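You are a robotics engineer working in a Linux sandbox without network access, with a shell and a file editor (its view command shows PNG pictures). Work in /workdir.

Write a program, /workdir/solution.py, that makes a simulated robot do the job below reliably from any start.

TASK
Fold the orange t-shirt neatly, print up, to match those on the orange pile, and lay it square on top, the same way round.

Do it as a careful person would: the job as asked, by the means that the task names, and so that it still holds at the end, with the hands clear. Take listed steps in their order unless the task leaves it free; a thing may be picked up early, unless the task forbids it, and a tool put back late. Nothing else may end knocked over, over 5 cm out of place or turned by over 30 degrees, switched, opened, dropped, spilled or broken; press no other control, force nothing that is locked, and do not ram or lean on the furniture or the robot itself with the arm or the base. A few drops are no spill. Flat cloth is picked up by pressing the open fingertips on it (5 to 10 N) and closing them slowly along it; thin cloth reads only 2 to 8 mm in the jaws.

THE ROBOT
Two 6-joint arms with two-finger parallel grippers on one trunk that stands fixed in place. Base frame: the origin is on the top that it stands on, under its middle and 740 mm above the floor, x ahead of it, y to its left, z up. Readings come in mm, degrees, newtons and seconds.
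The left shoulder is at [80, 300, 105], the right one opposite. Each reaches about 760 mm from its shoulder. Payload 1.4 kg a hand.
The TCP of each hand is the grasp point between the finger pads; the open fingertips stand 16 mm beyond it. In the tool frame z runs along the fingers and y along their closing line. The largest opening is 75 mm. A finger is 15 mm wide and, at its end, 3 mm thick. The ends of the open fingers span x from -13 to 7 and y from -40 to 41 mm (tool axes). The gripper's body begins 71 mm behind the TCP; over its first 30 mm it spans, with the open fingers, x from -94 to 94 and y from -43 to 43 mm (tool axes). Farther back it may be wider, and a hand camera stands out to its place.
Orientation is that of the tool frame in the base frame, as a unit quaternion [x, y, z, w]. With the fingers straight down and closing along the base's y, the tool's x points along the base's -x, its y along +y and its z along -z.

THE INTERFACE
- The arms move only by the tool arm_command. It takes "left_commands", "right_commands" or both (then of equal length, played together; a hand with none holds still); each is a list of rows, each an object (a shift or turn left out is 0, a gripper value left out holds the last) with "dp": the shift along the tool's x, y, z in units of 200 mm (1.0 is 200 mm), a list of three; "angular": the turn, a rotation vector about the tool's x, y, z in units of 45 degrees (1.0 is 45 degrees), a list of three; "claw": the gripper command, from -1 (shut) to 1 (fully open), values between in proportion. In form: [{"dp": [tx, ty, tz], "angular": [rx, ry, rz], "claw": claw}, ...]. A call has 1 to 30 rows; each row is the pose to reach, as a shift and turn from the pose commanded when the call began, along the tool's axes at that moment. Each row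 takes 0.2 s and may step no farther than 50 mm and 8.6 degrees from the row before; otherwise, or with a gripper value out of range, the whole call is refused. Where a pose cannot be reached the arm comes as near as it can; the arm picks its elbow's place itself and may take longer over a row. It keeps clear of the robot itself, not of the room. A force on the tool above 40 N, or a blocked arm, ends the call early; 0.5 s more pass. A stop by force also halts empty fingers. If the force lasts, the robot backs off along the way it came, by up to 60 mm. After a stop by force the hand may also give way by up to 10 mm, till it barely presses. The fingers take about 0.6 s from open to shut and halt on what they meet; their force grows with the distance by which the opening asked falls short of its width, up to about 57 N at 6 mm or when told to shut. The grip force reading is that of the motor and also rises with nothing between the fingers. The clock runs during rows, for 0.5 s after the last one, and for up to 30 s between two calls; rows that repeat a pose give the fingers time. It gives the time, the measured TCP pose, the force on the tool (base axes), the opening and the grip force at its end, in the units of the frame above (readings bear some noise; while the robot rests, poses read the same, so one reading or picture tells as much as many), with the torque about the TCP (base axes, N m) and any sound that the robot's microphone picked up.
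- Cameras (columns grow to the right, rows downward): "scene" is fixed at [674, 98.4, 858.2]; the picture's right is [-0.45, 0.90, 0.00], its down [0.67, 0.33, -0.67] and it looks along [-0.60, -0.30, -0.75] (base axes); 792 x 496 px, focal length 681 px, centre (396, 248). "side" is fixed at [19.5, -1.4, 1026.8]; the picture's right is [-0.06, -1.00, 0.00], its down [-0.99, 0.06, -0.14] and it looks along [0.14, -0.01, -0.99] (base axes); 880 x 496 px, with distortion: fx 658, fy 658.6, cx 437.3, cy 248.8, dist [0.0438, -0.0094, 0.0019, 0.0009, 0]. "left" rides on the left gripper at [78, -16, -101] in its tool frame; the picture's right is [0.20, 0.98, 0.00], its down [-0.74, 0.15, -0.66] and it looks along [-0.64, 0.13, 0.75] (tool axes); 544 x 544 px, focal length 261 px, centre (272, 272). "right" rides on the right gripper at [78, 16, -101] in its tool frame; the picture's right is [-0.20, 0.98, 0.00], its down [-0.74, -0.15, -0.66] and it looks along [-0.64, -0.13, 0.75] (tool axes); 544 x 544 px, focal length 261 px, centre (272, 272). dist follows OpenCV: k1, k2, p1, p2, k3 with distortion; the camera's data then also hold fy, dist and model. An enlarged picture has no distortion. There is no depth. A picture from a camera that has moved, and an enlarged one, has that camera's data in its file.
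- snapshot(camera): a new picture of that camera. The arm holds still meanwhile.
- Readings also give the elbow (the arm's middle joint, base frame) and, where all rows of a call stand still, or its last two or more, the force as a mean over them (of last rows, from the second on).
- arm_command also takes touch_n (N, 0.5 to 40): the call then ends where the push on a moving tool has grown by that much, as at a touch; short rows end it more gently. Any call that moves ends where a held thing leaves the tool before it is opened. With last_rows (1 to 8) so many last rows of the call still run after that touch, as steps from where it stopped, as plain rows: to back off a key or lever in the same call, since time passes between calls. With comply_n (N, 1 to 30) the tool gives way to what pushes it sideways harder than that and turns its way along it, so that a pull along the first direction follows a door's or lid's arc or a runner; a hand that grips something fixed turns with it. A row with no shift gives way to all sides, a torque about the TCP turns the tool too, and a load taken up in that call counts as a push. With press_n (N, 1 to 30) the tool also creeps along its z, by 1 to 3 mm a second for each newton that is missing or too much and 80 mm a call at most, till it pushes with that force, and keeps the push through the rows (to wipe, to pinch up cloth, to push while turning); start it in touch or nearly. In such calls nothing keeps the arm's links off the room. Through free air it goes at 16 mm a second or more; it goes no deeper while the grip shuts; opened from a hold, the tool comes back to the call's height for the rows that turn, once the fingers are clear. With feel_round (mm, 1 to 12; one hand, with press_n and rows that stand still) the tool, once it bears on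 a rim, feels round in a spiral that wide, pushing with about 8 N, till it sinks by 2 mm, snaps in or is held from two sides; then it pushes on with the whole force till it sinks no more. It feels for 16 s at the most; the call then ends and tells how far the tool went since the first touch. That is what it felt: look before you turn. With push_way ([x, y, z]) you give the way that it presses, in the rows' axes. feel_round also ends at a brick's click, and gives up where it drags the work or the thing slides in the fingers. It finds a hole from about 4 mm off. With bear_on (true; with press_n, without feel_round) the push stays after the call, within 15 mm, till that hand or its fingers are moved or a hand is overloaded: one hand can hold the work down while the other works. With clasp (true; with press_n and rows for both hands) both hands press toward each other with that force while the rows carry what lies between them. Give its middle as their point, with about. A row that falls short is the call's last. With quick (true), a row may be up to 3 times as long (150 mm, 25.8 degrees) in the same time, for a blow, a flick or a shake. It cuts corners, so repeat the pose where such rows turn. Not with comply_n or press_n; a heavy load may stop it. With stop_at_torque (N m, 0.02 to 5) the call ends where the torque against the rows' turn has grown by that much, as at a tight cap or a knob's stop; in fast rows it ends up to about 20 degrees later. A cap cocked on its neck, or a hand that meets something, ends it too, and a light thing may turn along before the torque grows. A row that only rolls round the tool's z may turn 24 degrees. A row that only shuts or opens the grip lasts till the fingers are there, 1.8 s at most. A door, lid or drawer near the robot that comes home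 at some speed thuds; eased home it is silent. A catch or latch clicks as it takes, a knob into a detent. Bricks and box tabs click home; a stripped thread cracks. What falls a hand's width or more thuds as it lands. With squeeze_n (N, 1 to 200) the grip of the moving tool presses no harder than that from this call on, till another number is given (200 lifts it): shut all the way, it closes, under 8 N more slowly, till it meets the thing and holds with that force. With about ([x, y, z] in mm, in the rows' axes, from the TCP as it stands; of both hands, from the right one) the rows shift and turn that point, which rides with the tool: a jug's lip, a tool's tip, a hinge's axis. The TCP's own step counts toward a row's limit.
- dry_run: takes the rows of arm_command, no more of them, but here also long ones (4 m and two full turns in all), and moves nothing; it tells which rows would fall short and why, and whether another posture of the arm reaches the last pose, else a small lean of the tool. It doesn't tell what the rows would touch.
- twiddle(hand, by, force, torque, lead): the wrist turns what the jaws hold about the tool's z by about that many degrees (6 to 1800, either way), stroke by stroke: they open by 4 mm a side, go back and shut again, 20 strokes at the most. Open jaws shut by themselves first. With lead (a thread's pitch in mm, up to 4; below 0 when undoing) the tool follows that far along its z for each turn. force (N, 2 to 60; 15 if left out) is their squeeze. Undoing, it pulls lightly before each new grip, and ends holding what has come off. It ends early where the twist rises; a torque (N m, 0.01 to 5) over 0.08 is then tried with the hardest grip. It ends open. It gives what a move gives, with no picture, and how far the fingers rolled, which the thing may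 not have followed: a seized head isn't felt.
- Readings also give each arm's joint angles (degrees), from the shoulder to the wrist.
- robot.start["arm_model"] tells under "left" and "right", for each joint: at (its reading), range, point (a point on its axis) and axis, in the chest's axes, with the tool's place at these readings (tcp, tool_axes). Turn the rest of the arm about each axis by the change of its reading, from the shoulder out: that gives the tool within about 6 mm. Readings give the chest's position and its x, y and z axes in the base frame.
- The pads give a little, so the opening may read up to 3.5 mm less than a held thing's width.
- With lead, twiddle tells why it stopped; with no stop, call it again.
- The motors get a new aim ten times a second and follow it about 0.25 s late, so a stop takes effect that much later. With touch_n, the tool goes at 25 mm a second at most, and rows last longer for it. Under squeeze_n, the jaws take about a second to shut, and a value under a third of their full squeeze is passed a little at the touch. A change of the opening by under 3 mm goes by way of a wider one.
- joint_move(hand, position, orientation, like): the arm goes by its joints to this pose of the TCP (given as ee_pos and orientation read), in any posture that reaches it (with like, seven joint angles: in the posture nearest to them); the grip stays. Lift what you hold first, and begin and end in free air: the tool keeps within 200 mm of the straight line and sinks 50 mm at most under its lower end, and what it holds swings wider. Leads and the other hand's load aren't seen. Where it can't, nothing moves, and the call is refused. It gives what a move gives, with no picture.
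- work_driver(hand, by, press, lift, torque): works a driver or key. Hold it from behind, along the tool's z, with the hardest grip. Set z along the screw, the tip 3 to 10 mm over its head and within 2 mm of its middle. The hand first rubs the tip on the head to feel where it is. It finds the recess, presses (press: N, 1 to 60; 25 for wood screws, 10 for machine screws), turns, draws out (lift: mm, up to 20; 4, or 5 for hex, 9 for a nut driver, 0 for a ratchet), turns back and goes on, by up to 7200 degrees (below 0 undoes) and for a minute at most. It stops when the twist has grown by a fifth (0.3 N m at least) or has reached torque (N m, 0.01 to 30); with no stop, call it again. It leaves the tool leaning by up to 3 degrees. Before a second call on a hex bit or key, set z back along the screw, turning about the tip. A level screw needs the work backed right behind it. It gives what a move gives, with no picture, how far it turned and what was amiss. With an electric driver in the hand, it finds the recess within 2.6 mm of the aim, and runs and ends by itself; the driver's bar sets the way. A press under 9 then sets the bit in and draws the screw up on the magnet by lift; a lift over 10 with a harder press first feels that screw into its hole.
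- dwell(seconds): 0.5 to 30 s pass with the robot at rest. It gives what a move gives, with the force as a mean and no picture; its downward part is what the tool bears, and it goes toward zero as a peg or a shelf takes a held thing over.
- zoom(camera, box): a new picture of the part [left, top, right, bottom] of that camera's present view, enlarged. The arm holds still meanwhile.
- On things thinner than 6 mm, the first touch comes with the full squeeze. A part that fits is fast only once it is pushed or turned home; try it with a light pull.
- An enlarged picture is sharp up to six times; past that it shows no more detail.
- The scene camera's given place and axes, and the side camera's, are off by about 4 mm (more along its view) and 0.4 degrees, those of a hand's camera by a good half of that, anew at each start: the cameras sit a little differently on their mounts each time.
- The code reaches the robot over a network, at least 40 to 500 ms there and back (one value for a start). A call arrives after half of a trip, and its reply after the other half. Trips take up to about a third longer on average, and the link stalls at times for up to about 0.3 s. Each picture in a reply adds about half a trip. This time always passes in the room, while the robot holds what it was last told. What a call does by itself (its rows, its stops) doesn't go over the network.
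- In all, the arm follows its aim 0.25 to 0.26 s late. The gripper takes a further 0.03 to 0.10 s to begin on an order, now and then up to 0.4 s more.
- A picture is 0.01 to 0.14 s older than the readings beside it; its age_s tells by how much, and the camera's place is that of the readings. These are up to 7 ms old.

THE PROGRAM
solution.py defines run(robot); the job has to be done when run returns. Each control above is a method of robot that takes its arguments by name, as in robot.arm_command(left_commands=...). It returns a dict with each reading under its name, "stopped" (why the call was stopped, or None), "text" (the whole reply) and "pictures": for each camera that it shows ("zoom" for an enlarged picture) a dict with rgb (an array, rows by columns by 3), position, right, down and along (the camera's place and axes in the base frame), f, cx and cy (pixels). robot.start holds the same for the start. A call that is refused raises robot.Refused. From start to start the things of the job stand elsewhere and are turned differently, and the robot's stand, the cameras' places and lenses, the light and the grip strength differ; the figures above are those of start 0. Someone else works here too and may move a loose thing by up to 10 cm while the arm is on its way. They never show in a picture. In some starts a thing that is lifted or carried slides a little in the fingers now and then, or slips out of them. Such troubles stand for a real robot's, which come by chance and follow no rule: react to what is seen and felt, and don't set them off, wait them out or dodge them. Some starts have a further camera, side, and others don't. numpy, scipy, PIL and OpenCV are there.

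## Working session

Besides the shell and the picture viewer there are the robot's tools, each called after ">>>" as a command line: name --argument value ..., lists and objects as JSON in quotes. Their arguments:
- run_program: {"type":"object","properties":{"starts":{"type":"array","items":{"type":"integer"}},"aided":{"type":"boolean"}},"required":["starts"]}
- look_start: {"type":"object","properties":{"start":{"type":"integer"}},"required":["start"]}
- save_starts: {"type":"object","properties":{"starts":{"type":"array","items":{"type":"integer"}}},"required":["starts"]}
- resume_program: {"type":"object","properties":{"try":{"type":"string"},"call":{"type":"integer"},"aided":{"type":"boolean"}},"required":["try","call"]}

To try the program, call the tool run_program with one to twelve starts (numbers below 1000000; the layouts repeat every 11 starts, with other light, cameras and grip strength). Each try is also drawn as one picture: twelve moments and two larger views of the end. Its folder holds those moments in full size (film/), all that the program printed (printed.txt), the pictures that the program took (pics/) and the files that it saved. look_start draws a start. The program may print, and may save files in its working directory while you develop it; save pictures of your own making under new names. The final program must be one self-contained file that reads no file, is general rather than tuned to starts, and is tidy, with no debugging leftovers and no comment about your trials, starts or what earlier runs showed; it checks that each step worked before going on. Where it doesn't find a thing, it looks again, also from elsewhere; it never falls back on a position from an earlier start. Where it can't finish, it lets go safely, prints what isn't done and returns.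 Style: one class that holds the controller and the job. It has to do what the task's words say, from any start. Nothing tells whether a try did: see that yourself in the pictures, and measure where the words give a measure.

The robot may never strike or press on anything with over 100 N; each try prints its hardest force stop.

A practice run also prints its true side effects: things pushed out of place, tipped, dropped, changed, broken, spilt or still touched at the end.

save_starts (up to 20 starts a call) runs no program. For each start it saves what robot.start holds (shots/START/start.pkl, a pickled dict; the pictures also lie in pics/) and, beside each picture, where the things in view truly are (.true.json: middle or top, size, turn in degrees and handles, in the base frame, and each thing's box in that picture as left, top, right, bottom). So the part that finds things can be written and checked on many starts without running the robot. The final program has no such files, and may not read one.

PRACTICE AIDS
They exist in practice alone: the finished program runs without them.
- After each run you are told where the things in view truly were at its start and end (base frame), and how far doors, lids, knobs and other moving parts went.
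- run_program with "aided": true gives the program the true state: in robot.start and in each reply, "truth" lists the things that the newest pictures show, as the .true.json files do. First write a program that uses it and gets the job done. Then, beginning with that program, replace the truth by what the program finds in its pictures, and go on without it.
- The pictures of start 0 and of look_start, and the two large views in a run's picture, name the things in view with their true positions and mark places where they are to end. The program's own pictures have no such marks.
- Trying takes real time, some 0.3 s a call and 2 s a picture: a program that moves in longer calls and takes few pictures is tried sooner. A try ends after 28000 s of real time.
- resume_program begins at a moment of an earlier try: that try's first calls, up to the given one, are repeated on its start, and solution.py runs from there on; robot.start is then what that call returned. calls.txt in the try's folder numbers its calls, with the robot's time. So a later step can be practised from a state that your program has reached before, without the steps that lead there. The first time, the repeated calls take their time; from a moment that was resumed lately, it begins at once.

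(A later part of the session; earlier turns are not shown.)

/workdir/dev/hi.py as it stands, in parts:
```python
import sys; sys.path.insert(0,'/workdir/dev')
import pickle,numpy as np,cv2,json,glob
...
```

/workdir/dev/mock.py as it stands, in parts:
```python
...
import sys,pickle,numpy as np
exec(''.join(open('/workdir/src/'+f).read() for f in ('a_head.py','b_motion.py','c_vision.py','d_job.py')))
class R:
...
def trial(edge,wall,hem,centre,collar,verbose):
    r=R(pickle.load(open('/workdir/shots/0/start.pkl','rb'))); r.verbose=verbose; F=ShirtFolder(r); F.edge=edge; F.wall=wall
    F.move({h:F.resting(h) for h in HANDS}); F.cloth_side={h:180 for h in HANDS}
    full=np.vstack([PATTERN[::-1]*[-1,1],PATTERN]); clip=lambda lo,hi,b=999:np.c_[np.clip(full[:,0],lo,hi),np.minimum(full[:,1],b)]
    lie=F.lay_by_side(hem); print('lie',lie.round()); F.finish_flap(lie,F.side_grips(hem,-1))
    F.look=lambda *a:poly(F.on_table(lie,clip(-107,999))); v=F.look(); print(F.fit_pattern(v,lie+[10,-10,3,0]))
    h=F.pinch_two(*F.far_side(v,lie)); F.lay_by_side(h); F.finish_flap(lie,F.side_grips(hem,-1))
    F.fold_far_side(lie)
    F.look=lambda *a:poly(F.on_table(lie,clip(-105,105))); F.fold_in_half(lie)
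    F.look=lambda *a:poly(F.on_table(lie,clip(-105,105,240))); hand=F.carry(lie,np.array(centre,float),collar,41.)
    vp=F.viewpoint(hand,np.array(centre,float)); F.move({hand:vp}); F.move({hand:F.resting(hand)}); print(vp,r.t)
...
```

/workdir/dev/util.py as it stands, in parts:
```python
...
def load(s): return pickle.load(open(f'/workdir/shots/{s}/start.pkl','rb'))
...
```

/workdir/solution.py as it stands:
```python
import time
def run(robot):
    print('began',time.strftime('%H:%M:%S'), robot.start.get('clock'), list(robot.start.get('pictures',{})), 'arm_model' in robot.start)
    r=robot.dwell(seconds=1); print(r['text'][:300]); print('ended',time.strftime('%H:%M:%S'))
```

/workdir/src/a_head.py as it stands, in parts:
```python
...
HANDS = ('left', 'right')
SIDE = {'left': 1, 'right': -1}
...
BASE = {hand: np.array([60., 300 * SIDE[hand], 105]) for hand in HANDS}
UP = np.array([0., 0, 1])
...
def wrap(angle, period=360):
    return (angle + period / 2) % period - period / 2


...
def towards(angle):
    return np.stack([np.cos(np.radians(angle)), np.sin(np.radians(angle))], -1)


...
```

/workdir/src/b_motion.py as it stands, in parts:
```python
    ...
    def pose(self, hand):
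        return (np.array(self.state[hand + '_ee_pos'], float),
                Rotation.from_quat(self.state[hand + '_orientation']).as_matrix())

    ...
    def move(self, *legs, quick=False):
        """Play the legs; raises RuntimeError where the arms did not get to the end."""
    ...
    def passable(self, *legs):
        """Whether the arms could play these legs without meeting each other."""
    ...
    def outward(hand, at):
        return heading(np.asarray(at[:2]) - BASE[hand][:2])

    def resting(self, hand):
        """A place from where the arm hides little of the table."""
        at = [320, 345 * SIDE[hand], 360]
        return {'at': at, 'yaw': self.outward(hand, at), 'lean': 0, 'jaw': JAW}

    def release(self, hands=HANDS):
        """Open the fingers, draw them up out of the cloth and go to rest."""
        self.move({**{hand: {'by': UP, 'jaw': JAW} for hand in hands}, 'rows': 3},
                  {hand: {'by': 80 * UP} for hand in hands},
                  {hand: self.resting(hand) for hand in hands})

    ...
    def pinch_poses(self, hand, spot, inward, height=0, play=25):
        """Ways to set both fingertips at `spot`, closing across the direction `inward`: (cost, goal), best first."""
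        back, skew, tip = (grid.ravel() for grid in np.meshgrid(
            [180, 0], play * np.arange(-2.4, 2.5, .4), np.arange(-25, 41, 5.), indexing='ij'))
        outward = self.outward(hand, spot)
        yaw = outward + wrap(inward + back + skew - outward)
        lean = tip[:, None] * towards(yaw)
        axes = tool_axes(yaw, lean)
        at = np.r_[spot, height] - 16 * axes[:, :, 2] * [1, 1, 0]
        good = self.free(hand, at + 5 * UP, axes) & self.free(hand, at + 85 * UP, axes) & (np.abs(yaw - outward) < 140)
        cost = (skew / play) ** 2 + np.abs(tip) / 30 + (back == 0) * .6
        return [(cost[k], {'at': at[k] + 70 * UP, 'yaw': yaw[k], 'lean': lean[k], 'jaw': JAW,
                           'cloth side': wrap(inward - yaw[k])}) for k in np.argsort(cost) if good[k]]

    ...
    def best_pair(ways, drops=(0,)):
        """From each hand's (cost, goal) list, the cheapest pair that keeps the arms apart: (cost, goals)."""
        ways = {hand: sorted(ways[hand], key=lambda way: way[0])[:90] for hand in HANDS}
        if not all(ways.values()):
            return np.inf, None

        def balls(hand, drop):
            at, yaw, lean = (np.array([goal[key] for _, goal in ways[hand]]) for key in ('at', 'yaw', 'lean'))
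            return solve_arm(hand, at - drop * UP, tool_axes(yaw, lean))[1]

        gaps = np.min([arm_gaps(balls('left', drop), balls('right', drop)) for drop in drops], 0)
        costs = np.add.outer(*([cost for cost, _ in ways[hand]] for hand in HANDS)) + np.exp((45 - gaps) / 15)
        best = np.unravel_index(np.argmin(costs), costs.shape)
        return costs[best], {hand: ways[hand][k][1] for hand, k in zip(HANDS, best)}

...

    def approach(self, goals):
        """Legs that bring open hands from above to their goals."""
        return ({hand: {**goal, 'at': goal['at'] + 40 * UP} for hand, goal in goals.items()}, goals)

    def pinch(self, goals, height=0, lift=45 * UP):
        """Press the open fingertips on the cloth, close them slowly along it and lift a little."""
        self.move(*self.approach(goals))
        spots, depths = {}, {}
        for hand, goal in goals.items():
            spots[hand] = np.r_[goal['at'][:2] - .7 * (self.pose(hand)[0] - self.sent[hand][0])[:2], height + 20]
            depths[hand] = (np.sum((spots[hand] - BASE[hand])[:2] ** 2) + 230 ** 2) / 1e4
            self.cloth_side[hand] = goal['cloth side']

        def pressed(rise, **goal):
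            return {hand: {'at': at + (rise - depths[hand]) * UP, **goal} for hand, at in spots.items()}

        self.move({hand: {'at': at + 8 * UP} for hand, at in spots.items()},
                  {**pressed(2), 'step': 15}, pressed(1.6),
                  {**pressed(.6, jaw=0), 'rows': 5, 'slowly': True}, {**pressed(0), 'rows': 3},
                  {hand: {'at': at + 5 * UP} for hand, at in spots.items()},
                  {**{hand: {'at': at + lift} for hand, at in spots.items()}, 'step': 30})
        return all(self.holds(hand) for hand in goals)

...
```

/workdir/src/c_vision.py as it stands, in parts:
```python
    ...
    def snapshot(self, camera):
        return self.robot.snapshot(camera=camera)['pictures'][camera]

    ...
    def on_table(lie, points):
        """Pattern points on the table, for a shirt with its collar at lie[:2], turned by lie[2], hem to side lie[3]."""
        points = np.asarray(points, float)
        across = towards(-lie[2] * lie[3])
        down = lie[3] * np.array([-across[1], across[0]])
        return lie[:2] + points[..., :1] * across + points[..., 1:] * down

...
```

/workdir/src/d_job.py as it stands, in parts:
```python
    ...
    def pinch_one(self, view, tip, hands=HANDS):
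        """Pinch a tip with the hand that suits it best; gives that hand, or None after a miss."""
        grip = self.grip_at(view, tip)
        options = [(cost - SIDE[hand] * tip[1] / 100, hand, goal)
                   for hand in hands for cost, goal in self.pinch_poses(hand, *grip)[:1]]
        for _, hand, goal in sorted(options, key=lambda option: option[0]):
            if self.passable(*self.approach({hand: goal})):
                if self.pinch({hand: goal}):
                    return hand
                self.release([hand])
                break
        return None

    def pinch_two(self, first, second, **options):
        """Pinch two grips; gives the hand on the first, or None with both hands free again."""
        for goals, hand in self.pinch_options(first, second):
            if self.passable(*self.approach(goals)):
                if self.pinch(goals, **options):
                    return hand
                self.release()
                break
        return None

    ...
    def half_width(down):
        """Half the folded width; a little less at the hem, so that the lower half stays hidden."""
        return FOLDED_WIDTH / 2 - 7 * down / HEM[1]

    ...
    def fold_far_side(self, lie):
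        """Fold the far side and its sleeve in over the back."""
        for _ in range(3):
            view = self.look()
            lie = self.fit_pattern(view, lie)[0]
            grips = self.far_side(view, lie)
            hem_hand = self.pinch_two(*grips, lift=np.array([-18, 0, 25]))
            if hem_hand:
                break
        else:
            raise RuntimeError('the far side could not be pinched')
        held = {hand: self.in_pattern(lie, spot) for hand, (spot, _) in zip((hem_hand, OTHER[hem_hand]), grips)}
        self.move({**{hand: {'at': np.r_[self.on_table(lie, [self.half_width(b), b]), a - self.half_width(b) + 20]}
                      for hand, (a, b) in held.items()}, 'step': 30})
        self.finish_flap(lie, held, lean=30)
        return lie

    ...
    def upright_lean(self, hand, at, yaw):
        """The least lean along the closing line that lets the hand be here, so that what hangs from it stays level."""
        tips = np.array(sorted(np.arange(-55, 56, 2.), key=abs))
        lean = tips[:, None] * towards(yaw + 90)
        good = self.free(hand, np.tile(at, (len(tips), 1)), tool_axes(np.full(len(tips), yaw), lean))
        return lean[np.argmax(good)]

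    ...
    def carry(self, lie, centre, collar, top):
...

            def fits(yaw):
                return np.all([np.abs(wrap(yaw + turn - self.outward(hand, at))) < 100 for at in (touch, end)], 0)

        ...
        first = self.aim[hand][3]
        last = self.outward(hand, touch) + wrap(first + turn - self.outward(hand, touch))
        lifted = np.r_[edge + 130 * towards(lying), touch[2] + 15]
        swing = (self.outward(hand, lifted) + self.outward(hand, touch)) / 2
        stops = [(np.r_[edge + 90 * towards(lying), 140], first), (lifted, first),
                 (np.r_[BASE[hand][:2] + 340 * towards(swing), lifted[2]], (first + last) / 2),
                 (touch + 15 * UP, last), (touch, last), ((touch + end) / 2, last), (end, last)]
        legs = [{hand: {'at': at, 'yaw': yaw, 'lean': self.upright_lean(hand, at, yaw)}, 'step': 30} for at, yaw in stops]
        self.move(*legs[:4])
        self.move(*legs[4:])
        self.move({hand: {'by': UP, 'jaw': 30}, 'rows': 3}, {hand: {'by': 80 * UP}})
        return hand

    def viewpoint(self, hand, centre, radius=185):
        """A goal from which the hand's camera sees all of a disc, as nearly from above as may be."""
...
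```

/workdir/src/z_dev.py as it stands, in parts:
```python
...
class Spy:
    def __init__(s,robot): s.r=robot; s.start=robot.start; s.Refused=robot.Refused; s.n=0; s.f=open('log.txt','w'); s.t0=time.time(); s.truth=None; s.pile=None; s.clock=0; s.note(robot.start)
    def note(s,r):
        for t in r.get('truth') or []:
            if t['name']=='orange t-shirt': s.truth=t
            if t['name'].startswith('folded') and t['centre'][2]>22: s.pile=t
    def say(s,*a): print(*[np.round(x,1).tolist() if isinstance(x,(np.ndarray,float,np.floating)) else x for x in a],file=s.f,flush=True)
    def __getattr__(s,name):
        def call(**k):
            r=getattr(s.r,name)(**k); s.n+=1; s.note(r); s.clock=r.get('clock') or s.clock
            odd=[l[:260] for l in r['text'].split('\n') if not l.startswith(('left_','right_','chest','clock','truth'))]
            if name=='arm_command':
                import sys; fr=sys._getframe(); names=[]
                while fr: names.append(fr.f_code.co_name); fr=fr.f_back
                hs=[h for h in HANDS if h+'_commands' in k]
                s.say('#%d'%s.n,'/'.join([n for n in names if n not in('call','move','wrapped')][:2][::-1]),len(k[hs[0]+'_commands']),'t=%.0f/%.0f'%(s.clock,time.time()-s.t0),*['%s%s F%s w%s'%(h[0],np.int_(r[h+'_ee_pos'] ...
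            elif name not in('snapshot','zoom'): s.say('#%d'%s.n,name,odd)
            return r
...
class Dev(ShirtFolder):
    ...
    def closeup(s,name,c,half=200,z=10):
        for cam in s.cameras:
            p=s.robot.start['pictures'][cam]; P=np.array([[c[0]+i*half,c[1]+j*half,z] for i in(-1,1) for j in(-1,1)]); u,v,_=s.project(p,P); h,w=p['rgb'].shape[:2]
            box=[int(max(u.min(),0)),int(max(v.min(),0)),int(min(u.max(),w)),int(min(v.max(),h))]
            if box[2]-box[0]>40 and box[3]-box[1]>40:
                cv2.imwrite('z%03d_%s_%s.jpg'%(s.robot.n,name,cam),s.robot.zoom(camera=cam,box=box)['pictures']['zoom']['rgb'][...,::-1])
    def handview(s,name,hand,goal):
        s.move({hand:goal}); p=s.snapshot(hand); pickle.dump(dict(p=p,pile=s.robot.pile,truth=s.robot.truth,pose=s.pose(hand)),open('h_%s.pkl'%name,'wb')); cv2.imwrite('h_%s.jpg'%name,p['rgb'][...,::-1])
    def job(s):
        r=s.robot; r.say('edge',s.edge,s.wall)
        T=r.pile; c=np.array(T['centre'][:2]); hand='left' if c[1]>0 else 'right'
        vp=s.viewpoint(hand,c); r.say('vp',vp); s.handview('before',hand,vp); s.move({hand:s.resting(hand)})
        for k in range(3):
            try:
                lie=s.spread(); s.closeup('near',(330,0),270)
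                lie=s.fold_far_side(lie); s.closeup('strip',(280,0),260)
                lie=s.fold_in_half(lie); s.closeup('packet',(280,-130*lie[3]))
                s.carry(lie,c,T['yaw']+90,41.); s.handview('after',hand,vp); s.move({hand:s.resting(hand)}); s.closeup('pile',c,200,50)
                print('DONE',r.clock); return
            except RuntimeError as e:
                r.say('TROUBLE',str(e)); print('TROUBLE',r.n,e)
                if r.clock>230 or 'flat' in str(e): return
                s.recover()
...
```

```bash
cd /workdir; cat > dev/ed.py <<'E'
def sub(f,a,b):
    f='/workdir/src/'+f; s=open(f).read(); assert s.count(a)==1,(f,a,s.count(a)); open(f,'w').write(s.replace(a,b))
def between(f,a,b,new):
    f='/workdir/src/'+f; s=open(f).read(); i=s.index(a); j=s.index(b,i) if b else len(s); open(f,'w').write(s[:i]+new+s[j:])
E
python3 - <<'E'
import sys; sys.path.insert(0,'/workdir/dev')
from ed import *
sub('b_motion.py',"np.arange(-25, 41, 5.)","np.arange(-25, 36, 5.)")
sub('b_motion.py',"np.abs(tip) / 30 + (back","(tip / 25) ** 2 + (back")
sub('b_motion.py',"np.exp((45 - gaps) / 15)","np.exp((36 - gaps) / 12)")
sub('d_job.py','''        self.move({**{hand: {'at': np.r_[self.on_table(lie, [self.half_width(b), b]), a''','''        room = min(self.wall - 50 - grips[1][0][0], 290 - lie[0])
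        if room > 45:
            lie = lie + [room, 0, -lie[2] / 2, 0]
            self.move({**{hand: {'at': np.r_[self.on_table(lie, spot), 40]} for hand, spot in held.items()}, 'step': 20})
        self.move({**{hand: {'at': np.r_[self.on_table(lie, [self.half_width(b), b]), a''')
between('d_job.py','''
            def fits(yaw):''','''        self.move(*legs[:4])''','''            ways = [goal for _, goal in self.pinch_poses(hand, edge + 14 * towards(lying), lying + 90, play=8)
                    if all(abs(wrap(goal['yaw'] + turn - self.outward(hand, at))) < 100 for at in (touch, end))]
            if not ways:
                raise RuntimeError('the packet cannot be turned to suit the pile')
            if self.pinch({hand: ways[0]}, lift=np.r_[20 * towards(lying), 35]):
                break
            self.release([hand])
        else:
            raise RuntimeError('the packet could not be pinched')
        first = self.aim[hand][3]
        last = self.outward(hand, touch) + wrap(first + turn - self.outward(hand, touch))
        lifted = np.r_[edge + 130 * towards(lying), touch[2] + 15]
        swing = (self.outward(hand, lifted) + self.outward(hand, touch)) / 2
        stops = [(np.r_[edge + 80 * towards(lying), 140], first), (lifted, first),
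                 (np.r_[BASE[hand][:2] + 340 * towards(swing), lifted[2]], (first + last) / 2),
                 (touch + 15 * UP, last), (touch, last), ((touch + end) / 2, last), (end, last)]
        legs = []
        for at, yaw in stops:
            yaw = np.clip(yaw, self.outward(hand, at) - 103, self.outward(hand, at) + 103)
            legs.append({hand: {'at': at, 'yaw': yaw, 'lean': self.upright_lean(hand, at, yaw)}, 'step': 30})
''')
s=open('/workdir/dev/mock.py').read()
s=s.replace("    F.fold_far_side(lie)\n","    lie=F.fold_far_side(lie); print(lie)\n")
open('/workdir/dev/mock.py','w').write(s)
E
python3 dev/mock.py 2>&1 | grep -v "gap [0-9][0-9][0-9]"; grep -n "short" runs/00*/log.txt | head -5; grep -rhi "dry" runs/*/calls.txt | head -3
```

```text
== (600, 600, 'left', (192, -582), -13)
lie [ 298. -255.    0.    1.]
(array([ 2.99199041e+02, -2.53614942e+02, -2.97048201e-02,  1.00000000e+00]), np.float32(3.6511955), np.float32(2.4640553))
[ 2.99133743e+02 -2.54394520e+02 -1.96094732e-02  1.00000000e+00]
  pinch 16 gap -3@13 low 63 bad [0, 1] ([387, 205, 70], 15) ([215, 198, 69], 19) ('cam', [368, 163, 246], 'motor', [328, 153, 279])
  pinch 16 gap 21@6 low 15 bad [0, 0] ([387, 180, 50], 15) ([215, 173, 49], 19) ('cam0', [389, 209, 117], 'motor', [318, 193, 138])
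  fold_in_half 20 gap 24@0 low 41 bad [0, 0] ([386, -218, 45], 37) ([212, -218, 44], 23) ('cam', [380, 127, 168], 'motor', [320, 167, 198])
  release 19 gap 67@0 low 41 bad [0, 0] ([320, 344, 359], 43) ([320, -345, 359], 43) 
{'at': array([ 116.02714164, -615.05707324,  300.        ]), 'yaw': np.float64(-179.91640599380906), 'lean': array([ 19.37710448, -24.591949  ]), 'jaw': 75} 97.39999999999999
== (600, 600, 'right', (123, -561), 3)
lie [298. 255.   0.  -1.]
(array([ 2.99870894e+02,  2.53696142e+02, -1.34167445e-01, -1.00000000e+00]), np.float32(3.7631485), np.float32(2.579633))
[ 2.99195726e+02  2.54453443e+02 -3.18004521e-02 -1.00000000e+00]
  pinch 16 gap 40@0 low 5 bad [0, 0] ([215, -167, 50], 35) ([389, -182, 49], 25) 
{'at': array([  53.2640297, -569.9159623,  260.       ]), 'yaw': np.float64(-191.4295656148385), 'lean': array([ 14.07883479, -27.964666  ]), 'jaw': 75} 106.39999999999999
== (550, 550, 'left', (150, -500), 25)
lie [ 236. -255.    6.    1.]
(array([ 236.70819806, -255.17601419,    5.90203958,    1.        ]), np.float32(2.8488083), np.float32(2.378068))
[ 236.70971312 -255.17555832    5.90142113    1.        ]
  pinch 16 gap 51@4 low -1 bad [0, 0] ([198, 186, 49], 12) ([364, 157, 49], 35) 
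{'at': array([  95.27902111, -517.15292001,  260.        ]), 'yaw': np.float64(-180.77225468204583), 'lean': array([ 19.00761719, -24.87863786]), 'jaw': 75} 96.59999999999998
== (450, inf, 'left', (205, 520), 180)
lie [ 191. -255.   10.    1.]
(array([ 192.04869131, -255.33760064,    9.90715539,    1.        ]), np.float32(2.450437), np.float32(2.742431))
[ 290.         -255.2925477     4.96916497    1.        ]
  pinch 17 gap 24@16 low 63 bad [0, 0] ([418, 196, 70], 19) ([243, 196, 69], 35) ('fore', [309, 293, 331], 'motor', [282, 198, 308])
  pinch 16 gap 32@0 low 3 bad [0, 0] ([418, 171, 50], 19) ([243, 171, 49], 35) 
{'at': array([145.17387703, 556.2136036 , 260.        ]), 'yaw': np.float64(171.6114864238885), 'lean': array([22.72599408, 21.53521131]), 'jaw': 75} 101.19999999999999
== (497, inf, 'right', (270, 510), 180)
lie [247. 255.   5.  -1.]
(array([247.92550614, 254.60697456,   4.74188493,  -1.        ]), np.float32(2.810282), np.float32(2.384269))
[247.93423072 254.61672748   4.73839154  -1.        ]
  pinch 17 gap 49@4 low -1 bad [0, 0] ([366, -161, 50], 35) ([197, -184, 50], 25) 
{'at': array([170.        , 490.52558883, 300.        ]), 'yaw': np.float64(160.0), 'lean': array([31.59538931, 25.18058698]), 'jaw': 75} 101.99999999999999
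runs/007_start0/log.txt:105:#39 hover 18 rows real 680 clock 101.3  ['left hand out of reach, approached as far as the arm can: row 16 (row 16: the arm would meet the other arm; short by 13.0 mm and 2.0 degrees)']
runs/007_start0/log.txt:109:#40 pinch 14 rows real 681 clock 102.3  ['left hand out of reach, approached as far as the arm can: row 1 (row 1: the arm would meet the other arm; short by 38.0 mm and 0.0 degrees)']
runs/007_start0/log.txt:114:#41 raise 19 rows real 681 clock 103.6  ['left hand out of reach, approached as far as the arm can: row 2 (row 2: joint 4 at its end (1 is at the shoulder); short by 32.0 mm and 0.0 degrees)']
runs/007_start11/log.txt:83:#35 hover 16 rows real 553 clock 84.6  ['right hand out of reach, approached as far as the arm can: row 13 (row 13: the arm would meet the other arm; short by 17.0 mm and 3.0 degrees)']
runs/007_start2/log.txt:83:#33 hover 19 rows real 614 clock 91.0  ['left hand out of reach, approached as far as the arm can: row 17 (row 17: the arm would meet the other arm; short by 6.0 mm and 1.0 degrees)', 'right hand out of reach, approached as far as the arm can: row 17 (row 17: the arm would meet the other arm; short by 16.0 mm and 4.0 degrees)']
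1 0.2 s dry_run
2 0.4 s dry_run
1 0.1 s dry_run
```

```bash
cd /workdir; grep -l dry_run runs/*/calls.txt; for d in $(grep -l dry_run runs/*/calls.txt | xargs -n1 dirname | head -2); do head -c 1500 $d/printed.txt; done; cat runs/007_start3/log.txt | head -60
```

```text
runs/005_start3/calls.txt
runs/005_start5/calls.txt
runs/005_start6/calls.txt
runs/005_start9/calls.txt
every row is in reach
left hand would fall short: row 1 (row 1: joint 4 at its end (1 is at the shoulder); short by 540.0 mm and 0.0 degrees; no clear posture reaches the last pose from here)
#1 hover real 4 clock 3.8 
     l [283.8 -80.3  20.9] cmd [288. -81.   6.] ang [-0.5  0.4  0.4] [-0.3, 1.2, 2.4] 45.1
      T [[123, -3, 2], [179, -64, 4], [168, -120, 1], [158, 60, 1]] [287, -84, 3] 0.17
#2 shut real 16 clock 6.2 
     l [284.1 -81.4  20.7] cmd [288. -81.   6.] ang [-0.8  0.3  0.4] [2.4, -3.4, 4.4] 0.0
      T [[123, -3, 2], [179, -64, 4], [168, -120, 1], [158, 60, 1]] [305, -73, 2] 0.18
#3 lift real 28 clock 10.3 
     l [305.5 -59.2 630.5] cmd [300. -50. 650.] ang [3.4 1.9 0.5] [0.4, -3.9, 6.9] 0.0
     r [ 297.7 -327.1  230.4] cmd [ 300. -330.  230.] ang [ 1.7  1.2 -0.7] [1.4, -1.7, 3.5] 74.9
      T [[123, -3, 2], [179, -64, 4], [168, -120, 1], [158, 60, 1]] [304, -77, 8] 0.18
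#6 lay real 34 clock 17.4 
     l [293.  326.2  68.2] cmd [300. 330.  60.] ang [-0.5  1.1  0.9] [0.1, 0.5, 0.9] 0.0
     r [ 379.  -299.2  150.3] cmd [ 380. -300.  150.] ang [-0.6 -0.4  1. ] [-7.2, 1.1, -3.7] 74.9
      T [[123, -3, 2], [179, -64, 4], [168, -120, 1], [158, 60, 1]] [304, -77, 8] 0.18
every row is in reach
left hand would fall short: row 1 (row 1: joint 4 at its end (1 is at the shoulder); short by 545.0 mm and 0.0 degrees; no clear posture reaches the last pose from here)
#1 hover real 5 clock 2.8 
     r [ 233.7 -156.3   24.3] cmd [ 244. -150.    6.] ang [-1.1  2.7  0.3] [0.7, -0.1, 14.5] 44.8
      T [[142, -79, 2], [222, -97, 3], [244, -150, 1], [135, -7, 1]] [323, -50, 10] 0.18
#2 shut real 22 clock 5.4 
     r [ 232.8 -151.2   23. ] cmd [ 244. -150.    6.] ang [0.3 2.9 0.1] [-0.5, -1.3, 12.3] 3.5
      T [[143, -83, 2], [226, -101, 3], [251, -151, 1], [135, -7, 1]] [325, -49, 10] 0.18
#3 lift real 44 clock 9.7 
     l [298.1 330.  231.9] cmd [300. 330. 230.] ang [-1.5  0.4  0.5] [1.3, 0.3, 3.8] 74.9
     r [301.9  45.1 641.8] cmd [300.  50. 650.] ang [-2.5  1.5 -1.4] [0.5, -1.4, 0.6] 3.1
      T [[251, 17, 564], [314, 41, 615], [308, 46, 655], [246, 35, 238]] [332, 28, 405] 0.1
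#6 lay real 72 clock 16.1 
     l [378.5 300.  150. ] cmd [380. 300. 150.] ang [ 0.5 -0.4 -0.8] [-5.0, -1.1, -4.2] 74.9
     r [ 292.  -328.6   68.6] cmd [ 300. -330.   60.] ang [-0.3  1.4 -0.3] [-0.7, -1.0, 2.0] 3.1
      T [[288, -279, 1], [303, -283, 13], [297, -336, 36], [258, -52, 1]] [300, -107, 2] 0.25
#1 park 7 rows real 2 clock 2.1  []
     l [326.9 342.6 350.9] cmd [330. 345. 360.] ang [-0.8  2.1 -0.2] [-1.1, -0.8, -3.1] 45.1
     r [ 330.4 -341.   353.9] cmd [ 330. -345.  360.] ang [1.  1.7 0.4] [-0.7, 1.3, -2.4] 45.1
      T [[123, -3, 2], [179, -64, 4], [167, -120, 1], [158, 60, 1]] [288, -81, 9] 0.17
#4 hover 9 rows real 6 clock 5.7  []
     r [ 267.8 -110.5  109.9] cmd [ 274. -108.  100.] ang [0.2 0.9 0.3] [0.8, -0.9, 2.4] 45.1
      T [[123, -3, 2], [179, -64, 4], [167, -120, 1], [158, 60, 1]] [288, -81, 9] 0.17
#5 pinch 16 rows real 39 clock 11.2  []
     r [ 282.7 -101.    70.5] cmd [ 279. -106.   80.] ang [ 0.9  0.1 -0.1] [0.0, -0.3, -1.3] 2.6
      T [[123, -3, 2], [181, -66, 2], [175, -127, 1], [159, 60, 1]] [293, -102, 47] 0.18
PINCH {'right': 2.6}
#6 lift 18 rows real 78 clock 15.8  []
     r [293.6  25.9 584.6] cmd [290.  30. 600.] ang [-2.8  2.8 -0.9] [-1.0, -3.1, -7.8] 2.6
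      T [[288, -19, 99], [255, -18, 122], [359, 55, 350], [325, 89, 298]] [307, 51, 582] 0.09
#7 lay 21 rows real 114 clock 21.0  []
     r [ 301.  -289.2   66.9] cmd [ 310. -290.   60.] ang [-0.   2.1 -0.3] [1.1, -0.1, 0.9] 2.6
      T [[295, 80, 5], [233, 64, 10], [328, -185, 3], [296, -23, 46]] [308, -284, 49] 0.27
#12 hover 14 rows real 153 clock 26.3  []
     l [216.9  68.5  78.9] cmd [219.  65.  70.] ang [-0.   0.9  0.8] [0.2, 1.1, 2.1] 45.1
      T [[294, 80, 5], [232, 63, 10], [328, -185, 2], [297, -24, 46]] [316, -285, 46] 0.27
#13 pinch 15 rows real 196 clock 30.5  []
     l [223.1  59.1  69.3] cmd [220.  62.  80.] ang [-0.5 -0.3  0.5] [0.3, 0.6, -1.8] 4.8
      T [[292, 79, 4], [239, 49, 52], [328, -185, 2], [299, -25, 45]] [316, -285, 46] 0.25
PINCH {'left': 4.8}
#14 raise 17 rows real 243 clock 34.9  []
     l [430.6 188.4 537.9] cmd [430. 191. 550.] ang [ 2.1  2.4 -0.6] [2.6, -2.9, 6.1] 3.8
     r [ 429.4 -188.9  540.5] cmd [ 430. -191.  550.] ang [-0.1  2.9  0.4] [2.0, -0.2, 1.7] 2.6
      T [[504, 240, 420], [470, 207, 472], [487, -129, 305], [512, -89, 273]] [458, -177, 537] 0.2
W 381.25901956543925 377.3
#15 stretch 1 rows real 255 clock 36.3  []
     l [434.1 200.8 540.4] cmd [430. 213. 550.] ang [-0.   1.5 -2.3] [-0.4, -2.5, -2.7] 3.8
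     r [ 433.4 -200.9  542.8] cmd [ 430. -213.  550.] ang [1.1 1.6 1.9] [-2.2, 3.0, -3.6] 2.6
      T [[503, 237, 419], [474, 212, 473], [475, -128, 310], [502, -91, 276]] [460, -186, 540] 0.19
W 426.25901956543925 401.70000000000005
#16 lay2 19 rows real 292 clock 41.2  []
     l [167.2 199.2  50.4] cmd [170. 207.  45.] ang [-1.9  2.  -1. ] [2.1, -2.8, 0.4] 3.8
     r [ 173.  -198.6   49.5] cmd [ 170. -207.   45.] ang [2.2 0.8 0.1] [2.3, 3.4, -0.3] 2.6
      T [[295, 220, 13], [245, 197, 4], [317, -149, 1], [406, -140, 7]] [182, -195, 25] 0.46
#17 open 13 rows real 322 clock 45.9  []
     l [327.3 343.8 357.4] cmd [330. 345. 360.] ang [-0.3  0.5 -0. ] [-2.0, -2.8, -5.5] 44.8
     r [ 326.4 -344.5  356.9] cmd [ 330. -345.  360.] ang [ 0.1  0.6 -0.2] [-2.6, 1.7, -6.6] 45.4
      T [[300, 227, 13], [248, 201, 4], [316, -146, 1], [403, -139, 7]] [189, -209, 12] 0.47
ROUND 0 401.70000000000005 83632 (0, 3)
#22 hover 11 rows real 329 clock 50.7  []
     l [282.5 204.2  77.2] cmd [286. 203.  70.] ang [-0.4  1.1 -0.1] [-0.3, 1.4, 1.0] 44.8
     r [ 385.1 -139.7   81.7] cmd [ 389. -137.   70.] ang [0.4 0.5 0.3] [0.1, -0.9, 1.3] 45.4
      T [[300, 227, 13], [248, 201, 4], [316, -146, 1], [403, -139, 7]] [189, -209, 12] 0.47
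#23 pinch 15 rows real 368 clock 56.4  []
     l [288.1 201.1  72.1] cmd [289. 201.  80.] ang [-0.5  0.3 -0. ] [-0.1, 0.2, -3.6] 3.8
     r [ 390.3 -134.8   68.4] cmd [ 391. -135.   80.] ang [0.2 1.1 0.2] [0.2, -1.3, -3.0] 2.6
      T [[306, 223, 69], [260, 197, 5], [327, -140, 1], [407, -144, 57]] [203, -209, 15] 0.45
PINCH {'left': 3.8, 'right': 2.6}
#24 raise 18 rows real 409 clock 61.1  []
     l [432.9 178.3 539.9] cmd [430. 180. 550.] ang [-0.5  2.6 -0.2] [2.6, 0.7, 6.1] 3.2
     r [ 432.8 -175.8  540. ] cmd [ 430. -180.  550.] ang [0.5 2.9 0.8] [1.7, 1.0, 4.6] 2.2
      T [[444, 180, 542], [458, 265, 231], [488, -58, 26], [447, -172, 548]] [469, -207, 261] 0.13
W 360 354.1
#25 stretch 1 rows real 416 clock 62.3  []
     l [436.9 189.2 540.3] cmd [430. 202. 550.] ang [-1.6  1.6 -2.1] [-0.3, -2.2, -5.3] 3.2
     r [ 435.6 -190.9  544.3] cmd [ 430. -202.  550.] ang [1.5 1.4 1.8] [-1.7, 2.4, -8.1] 2.2xargs: dirname: terminated by signal 13
```

```bash
cd /workdir; python3 - <<'E'
import sys; sys.path.insert(0,'/workdir/dev')
from ed import *
between('b_motion.py','    def approach(','        spots, depths = {}, {}','''    def hover(self, goals):
        """Bring open hands to their goals from above, together or in turn; false where there is no way."""
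        above = {hand: {**goal, 'at': goal['at'] + 40 * UP} for hand, goal in goals.items()}
        in_turn = [{hand: goal} for hand, goal in above.items()]
        for legs in ([above], in_turn, in_turn[::-1]):
            if self.passable(*legs, goals):
                self.move(*legs, goals)
                return True
        return False

    def pinch(self, goals, height=0, lift=45 * UP):
        """From their goals, press the open fingertips on the cloth, close them slowly along it and lift a little."""
''')
sub('d_job.py',"if self.passable(*self.approach({hand: goal})):","if self.hover({hand: goal}):")
sub('d_job.py',"if self.passable(*self.approach(goals)):","if self.hover(goals):")
sub('d_job.py',"            if not ways:\n","            if not ways or not self.hover({hand: ways[0]}):\n")
between('z_dev.py','    def job(s):',"        for k in range(3):",'''    def job(s):
        r=s.robot; r.say('edge',s.edge,s.wall)
        for hand in HANDS:
            if r.pile is None: s.move({hand:s.viewpoint(hand,np.array([170.,530*SIDE[hand]]))}); s.snapshot(hand); s.move({hand:s.resting(hand)})
        T=r.pile; c=np.array(T['centre'][:2]); hand='left' if c[1]>0 else 'right'; r.say('pile',T)
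        s.fixed('rest')
        vp=s.viewpoint(hand,c); r.say('vp',vp); s.handview('before',hand,vp); s.move({hand:s.resting(hand)})
        at=[330,60*SIDE[hand],330]; s.move({hand:{'at':at,'yaw':s.outward(hand,at)}}); s.fixed('aside'); s.move({hand:s.resting(hand)})
''')
sub('z_dev.py',"    def job(s):","    def fixed(s,name): pickle.dump(dict(p={c:s.snapshot(c) for c in s.cameras},pile=s.robot.pile,piles=s.robot.piles,truth=s.robot.truth,pose={h:s.pose(h) for h in HANDS}),open('f_%s.pkl'%name,'wb'))\n    def job(s):")
sub('z_dev.py',"            if t['name'].startswith('folded') and","            if t['name'].startswith('folded'): s.piles[t['centre'][2]>22]=t\n            if t['name'].startswith('folded') and")
sub('z_dev.py',"s.pile=None;","s.pile=None; s.piles={};")
sub('z_dev.py',"s.move({hand:s.resting(hand)}); s.closeup('pile',c,200,50)","s.move({hand:s.resting(hand)}); s.move({hand:{'at':at,'yaw':s.outward(hand,at)}}); s.closeup('pile',c,200,50); s.fixed('end'); r.say('END',r.truth)")
sub('z_dev.py',"elif name not in('snapshot','zoom'):","elif name not in('snapshot','zoom') and 'every row' not in r['text']:")
E
python3 dev/mock.py 2>&1 | grep -v "gap [0-9][0-9]"; cat /tmp/t5.py; python3 -c "
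import json; print([t for t in json.load(open('/workdir/shots/3/pics/000_scene.true.json'))])" | head -c 2500
```

```text
== (600, 600, 'left', (192, -582), -13)
lie [ 298. -255.    0.    1.]
(array([ 2.99199041e+02, -2.53614942e+02, -2.97048201e-02,  1.00000000e+00]), np.float32(3.6511955), np.float32(2.4640553))
[ 2.99133743e+02 -2.54394520e+02 -1.96094732e-02  1.00000000e+00]
  hover 16 gap -3@13 low 63 bad [0, 1] ([387, 205, 70], 15) ([215, 198, 69], 19) ('cam', [368, 163, 246], 'motor', [328, 153, 279])
{'at': array([ 116.02714164, -615.05707324,  300.        ]), 'yaw': np.float64(-179.91640599380906), 'lean': array([ 19.37710448, -24.591949  ]), 'jaw': 75} 97.39999999999999
== (600, 600, 'right', (123, -561), 3)
lie [298. 255.   0.  -1.]
(array([ 2.99870894e+02,  2.53696142e+02, -1.34167445e-01, -1.00000000e+00]), np.float32(3.7631485), np.float32(2.579633))
[ 2.99195726e+02  2.54453443e+02 -3.18004521e-02 -1.00000000e+00]
{'at': array([  53.2640297, -569.9159623,  260.       ]), 'yaw': np.float64(-191.4295656148385), 'lean': array([ 14.07883479, -27.964666  ]), 'jaw': 75} 106.39999999999999
== (550, 550, 'left', (150, -500), 25)
lie [ 236. -255.    6.    1.]
(array([ 236.70819806, -255.17601419,    5.90203958,    1.        ]), np.float32(2.8488083), np.float32(2.378068))
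[ 236.70971312 -255.17555832    5.90142113    1.        ]
{'at': array([  95.27902111, -517.15292001,  260.        ]), 'yaw': np.float64(-180.77225468204583), 'lean': array([ 19.00761719, -24.87863786]), 'jaw': 75} 96.59999999999998
== (450, inf, 'left', (205, 520), 180)
lie [ 191. -255.   10.    1.]
(array([ 192.04869131, -255.33760064,    9.90715539,    1.        ]), np.float32(2.450437), np.float32(2.742431))
[ 290.         -255.2925477     4.96916497    1.        ]
{'at': array([145.17387703, 556.2136036 , 260.        ]), 'yaw': np.float64(171.6114864238885), 'lean': array([22.72599408, 21.53521131]), 'jaw': 75} 101.19999999999999
== (497, inf, 'right', (270, 510), 180)
lie [247. 255.   5.  -1.]
(array([247.92550614, 254.60697456,   4.74188493,  -1.        ]), np.float32(2.810282), np.float32(2.384269))
[247.93423072 254.61672748   4.73839154  -1.        ]
{'at': array([170.        , 490.52558883, 300.        ]), 'yaw': np.float64(160.0), 'lean': array([31.59538931, 25.18058698]), 'jaw': 75} 101.99999999999999
import pickle,glob,sys
src=''.join(open('/workdir/src/'+f).read() for f in ('a_head.py','b_motion.py','c_vision.py')); exec(src)
F=ShirtFolder.__new__(ShirtFolder); F.wall=F.edge=600
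ims=[]
px=lambda p:(int((860-p[1])/2),int((680-p[0])/2))
for f in sorted(glob.glob('/workdir/runs/007_start*/s*.pkl'),key=lambda f:(int(f.split('start')[1].split('/')[0]),f)):
    s=pickle.load(open(f,'rb'))
    if s['extra'] is None: continue
    mask=np.pad(s['m'],((10,0),(0,0))); rgb=np.pad(s['rgb'],((10,0),(0,0),(0,0)))
    b=max(cv2.findContours(mask.astype('u1'),cv2.RETR_EXTERNAL,cv2.CHAIN_APPROX_NONE)[0],key=len)[:,0]; b=np.c_[MAP_X[b[:,1],0],MAP_Y[0,b[:,0]]]
    v=dict(mask=mask,outline=resample(ndimage.gaussian_filter1d(b,1.2,axis=0,mode='wrap'),4),points=np.c_[MAP_X[mask],MAP_Y[mask]],seen=np.pad(s['known'],((10,0),(0,0))))
    im=np.ascontiguousarray(rgb[...,::-1]).astype('u1'); E=[]
    for op in (1,.85,.7):
        c=SLEEVE_TIP+op*(CUFF-SLEEVE_TIP); a=c+ARMPIT-CUFF
        E.append(F.match(v['outline'],np.array([SHOULDER,PATTERN[5],SLEEVE_TIP,c,a,a+[0,45]])))
    e=min(E,key=lambda e:e[0]); 
    for p in v['outline'][e[1]]: cv2.circle(im,px(p),1,(0,255,0),-1)
    eh=F.match(v['outline'],np.array([[166,360],[166,474],[-166,474],[-166,360.]]))[0]
    r=F.find_sleeve(v); h=F.find_hem(v)
    for p in (r or []):
        if p is not None: cv2.circle(im,px(p),6,(255,255,0),2)
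    for p in (h or []): cv2.circle(im,px(p),6,(255,0,255),2)
    im=im[40:330,260:600].copy(); cv2.putText(im,'%s s%.1f h%.1f b%.0f'%(f.split('start')[1][:-4],e[0],eh,F.bends(v['outline']).sum()/6),(3,15),0,.5,(0,255,255),1); ims.append(im)
while len(ims)%6: ims.append(0*im)
cv2.imwrite('/workdir/v/m.jpg',cv2.resize(np.vstack([np.hstack(ims[i:i+6]) for i in range(0,len(ims),6)]),None,fx=.75,fy=.75,interpolation=cv2.INTER_AREA))
['time_s', 'things']
```

```bash
cd /workdir; sed -i "s/a+\[0,45\]\])))/a+[0,45]]),v['outline'][:,0]>190))/; s/\[-166,360.\]\]))\[0\]/[-166,360.]]),v['outline'][:,0]>190)[0]/" /tmp/t5.py; python3 /tmp/t5.py; cat src/{a_head,b_motion,c_vision,d_job,z_dev}.py > solution.py
mkdir -p /tmp/mk; cat > /tmp/mk.py <<'E'
import sys,os,pickle,json; sys.path.insert(0,'/workdir/dev'); os.chdir('/tmp/mk')
import mock, numpy as np
ns={}; exec(open('/workdir/solution.py').read(),ns)
st=pickle.load(open('/workdir/shots/3/start.pkl','rb'))
st['truth']=json.load(open('/workdir/shots/3/pics/000_scene.true.json'))['things']
print([t for t in st['truth'] if 'shirt' in t['name']])
class R2(mock.R):
    Refused=ValueError
    def snapshot(s,camera): return dict(text='',pictures={camera:st['pictures'][camera]})
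    def zoom(s,camera,box): return dict(text='',pictures={'zoom':st['pictures'][camera]})
    def arm_command(s,**k):
        o=super().arm_command(**k)
        for h in mock.HANDS: o[h+'_contact_force']=[0,0,0]; o[h+'_joint angles']=[0]*7
        o['clock']=s.t; s.last=o; return o
    def joint_move(s,hand,position,orientation,like):
        s.p[hand]=(np.array(position,float),mock.Rotation.from_quat(orientation).as_matrix()); return s.last
r=R2(st); r.verbose=False
ns['run'](r)
E
python3 /tmp/mk.py | tail; tail -20 /tmp/mk/log.txt
```

```text
[{'name': 'orange t-shirt', 'centre': [195.0, -38.0, 30.0], 'corners': [[122.0, 73.0, 15.0], [166.0, -140.0, 13.0], [300.0, -95.0, 6.0], [214.0, 61.0, 9.0]], 'top_z': 88.0, 'own_corners': [[123.0, -3.0, 2.0], [179.0, -64.0, 4.0], [167.0, -120.0, 1.0], [158.0, 60.0, 1.0]], 'lies_open': 0.17, 'neck': [288.0, -81.0, 9.0], 'box': [339, 214, 463, 361]}, {'name': 'folded orange t-shirt', 'centre': [202.0, -584.0, 10.0], 'size': [215.0, 244.0, 21.0], 'yaw': -105.0, 'tilt': 0, 'foot_top_z': [-2.0, 22.0], 'box': [369, 83, 502, 117]}, {'name': 'folded orange t-shirt', 'centre': [192.0, -582.0, 31.0], 'size': [215.0, 244.0, 21.0], 'yaw': -103.0, 'tilt': 0, 'foot_top_z': [21.0, 41.0], 'box': [374, 34, 510, 104]}]
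TROUBLE 163 the shirt would not lie flat
#147 pinch/pinch 15 t=283/3 l[203, 38, 64] F[0, 0, 0] w3.0 ['']
   PINCH True ('left', [203, 38], 64, [-4, -9], -179)
#148 take_ends/draw_out 24 t=288/3 l[289, -30, 599] F[0, 0, 0] w3.0 ['']
#149 take_ends/draw_out 8 t=291/3 l[289, -30, 599] F[0, 0, 0] w3.0 ['']
#150 take_ends/draw_out 21 t=296/3 l[309, 290, 59] F[0, 0, 0] w3.0 ['']
   T [[123, -3, 2], [179, -64, 4], [167, -120, 1], [158, 60, 1]] [288, -81, 9] 0.2 88.0
   look take_ends area 30060 print 0
#153 dry_run ['ok']
#154 pinch_one/hover 12 t=299/3 r[176, -136, 69] F[0, 0, 0] w3.0 ['']
#155 pinch/pinch 15 t=303/3 r[176, -136, 64] F[0, 0, 0] w3.0 ['']
   PINCH True ('right', [176, -136], 61, [0, 0], 0)
#156 spread/lay_across 17 t=307/3 l[400, 232, 539] F[0, 0, 0] w3.0 r[400, -232, 539] F[0, 0, 0] w3.0 ['']
#157 spread/lay_across 1 t=308/3 l[400, 254, 539] F[0, 0, 0] w3.0 r[400, -254, 539] F[0, 0, 0] w3.0 ['']
#158 spread/lay_across 1 t=309/3 l[400, 277, 539] F[0, 0, 0] w3.0 r[400, -277, 539] F[0, 0, 0] w3.0 ['']
#159 spread/lay_across 1 t=310/3 l[400, 299, 539] F[0, 0, 0] w3.0 r[400, -299, 539] F[0, 0, 0] w3.0 ['']
#160 spread/lay_across 1 t=311/3 l[400, 322, 539] F[0, 0, 0] w3.0 r[400, -322, 539] F[0, 0, 0] w3.0 ['']
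#161 lay_across/shake 4 t=313/3 l[400, 322, 539] F[0, 0, 0] w3.0 r[400, -322, 539] F[0, 0, 0] w3.0 ['']
#162 spread/lay_across 17 t=317/4 l[216, 326, 49] F[0, 0, 0] w3.0 r[216, -326, 49] F[0, 0, 0] w3.0 ['']
#163 lay_across/release 12 t=320/4 l[319, 345, 359] F[0, 0, 0] w3.0 r[320, -345, 359] F[0, 0, 0] w3.0 ['']
TROUBLE the shirt would not lie flat
```

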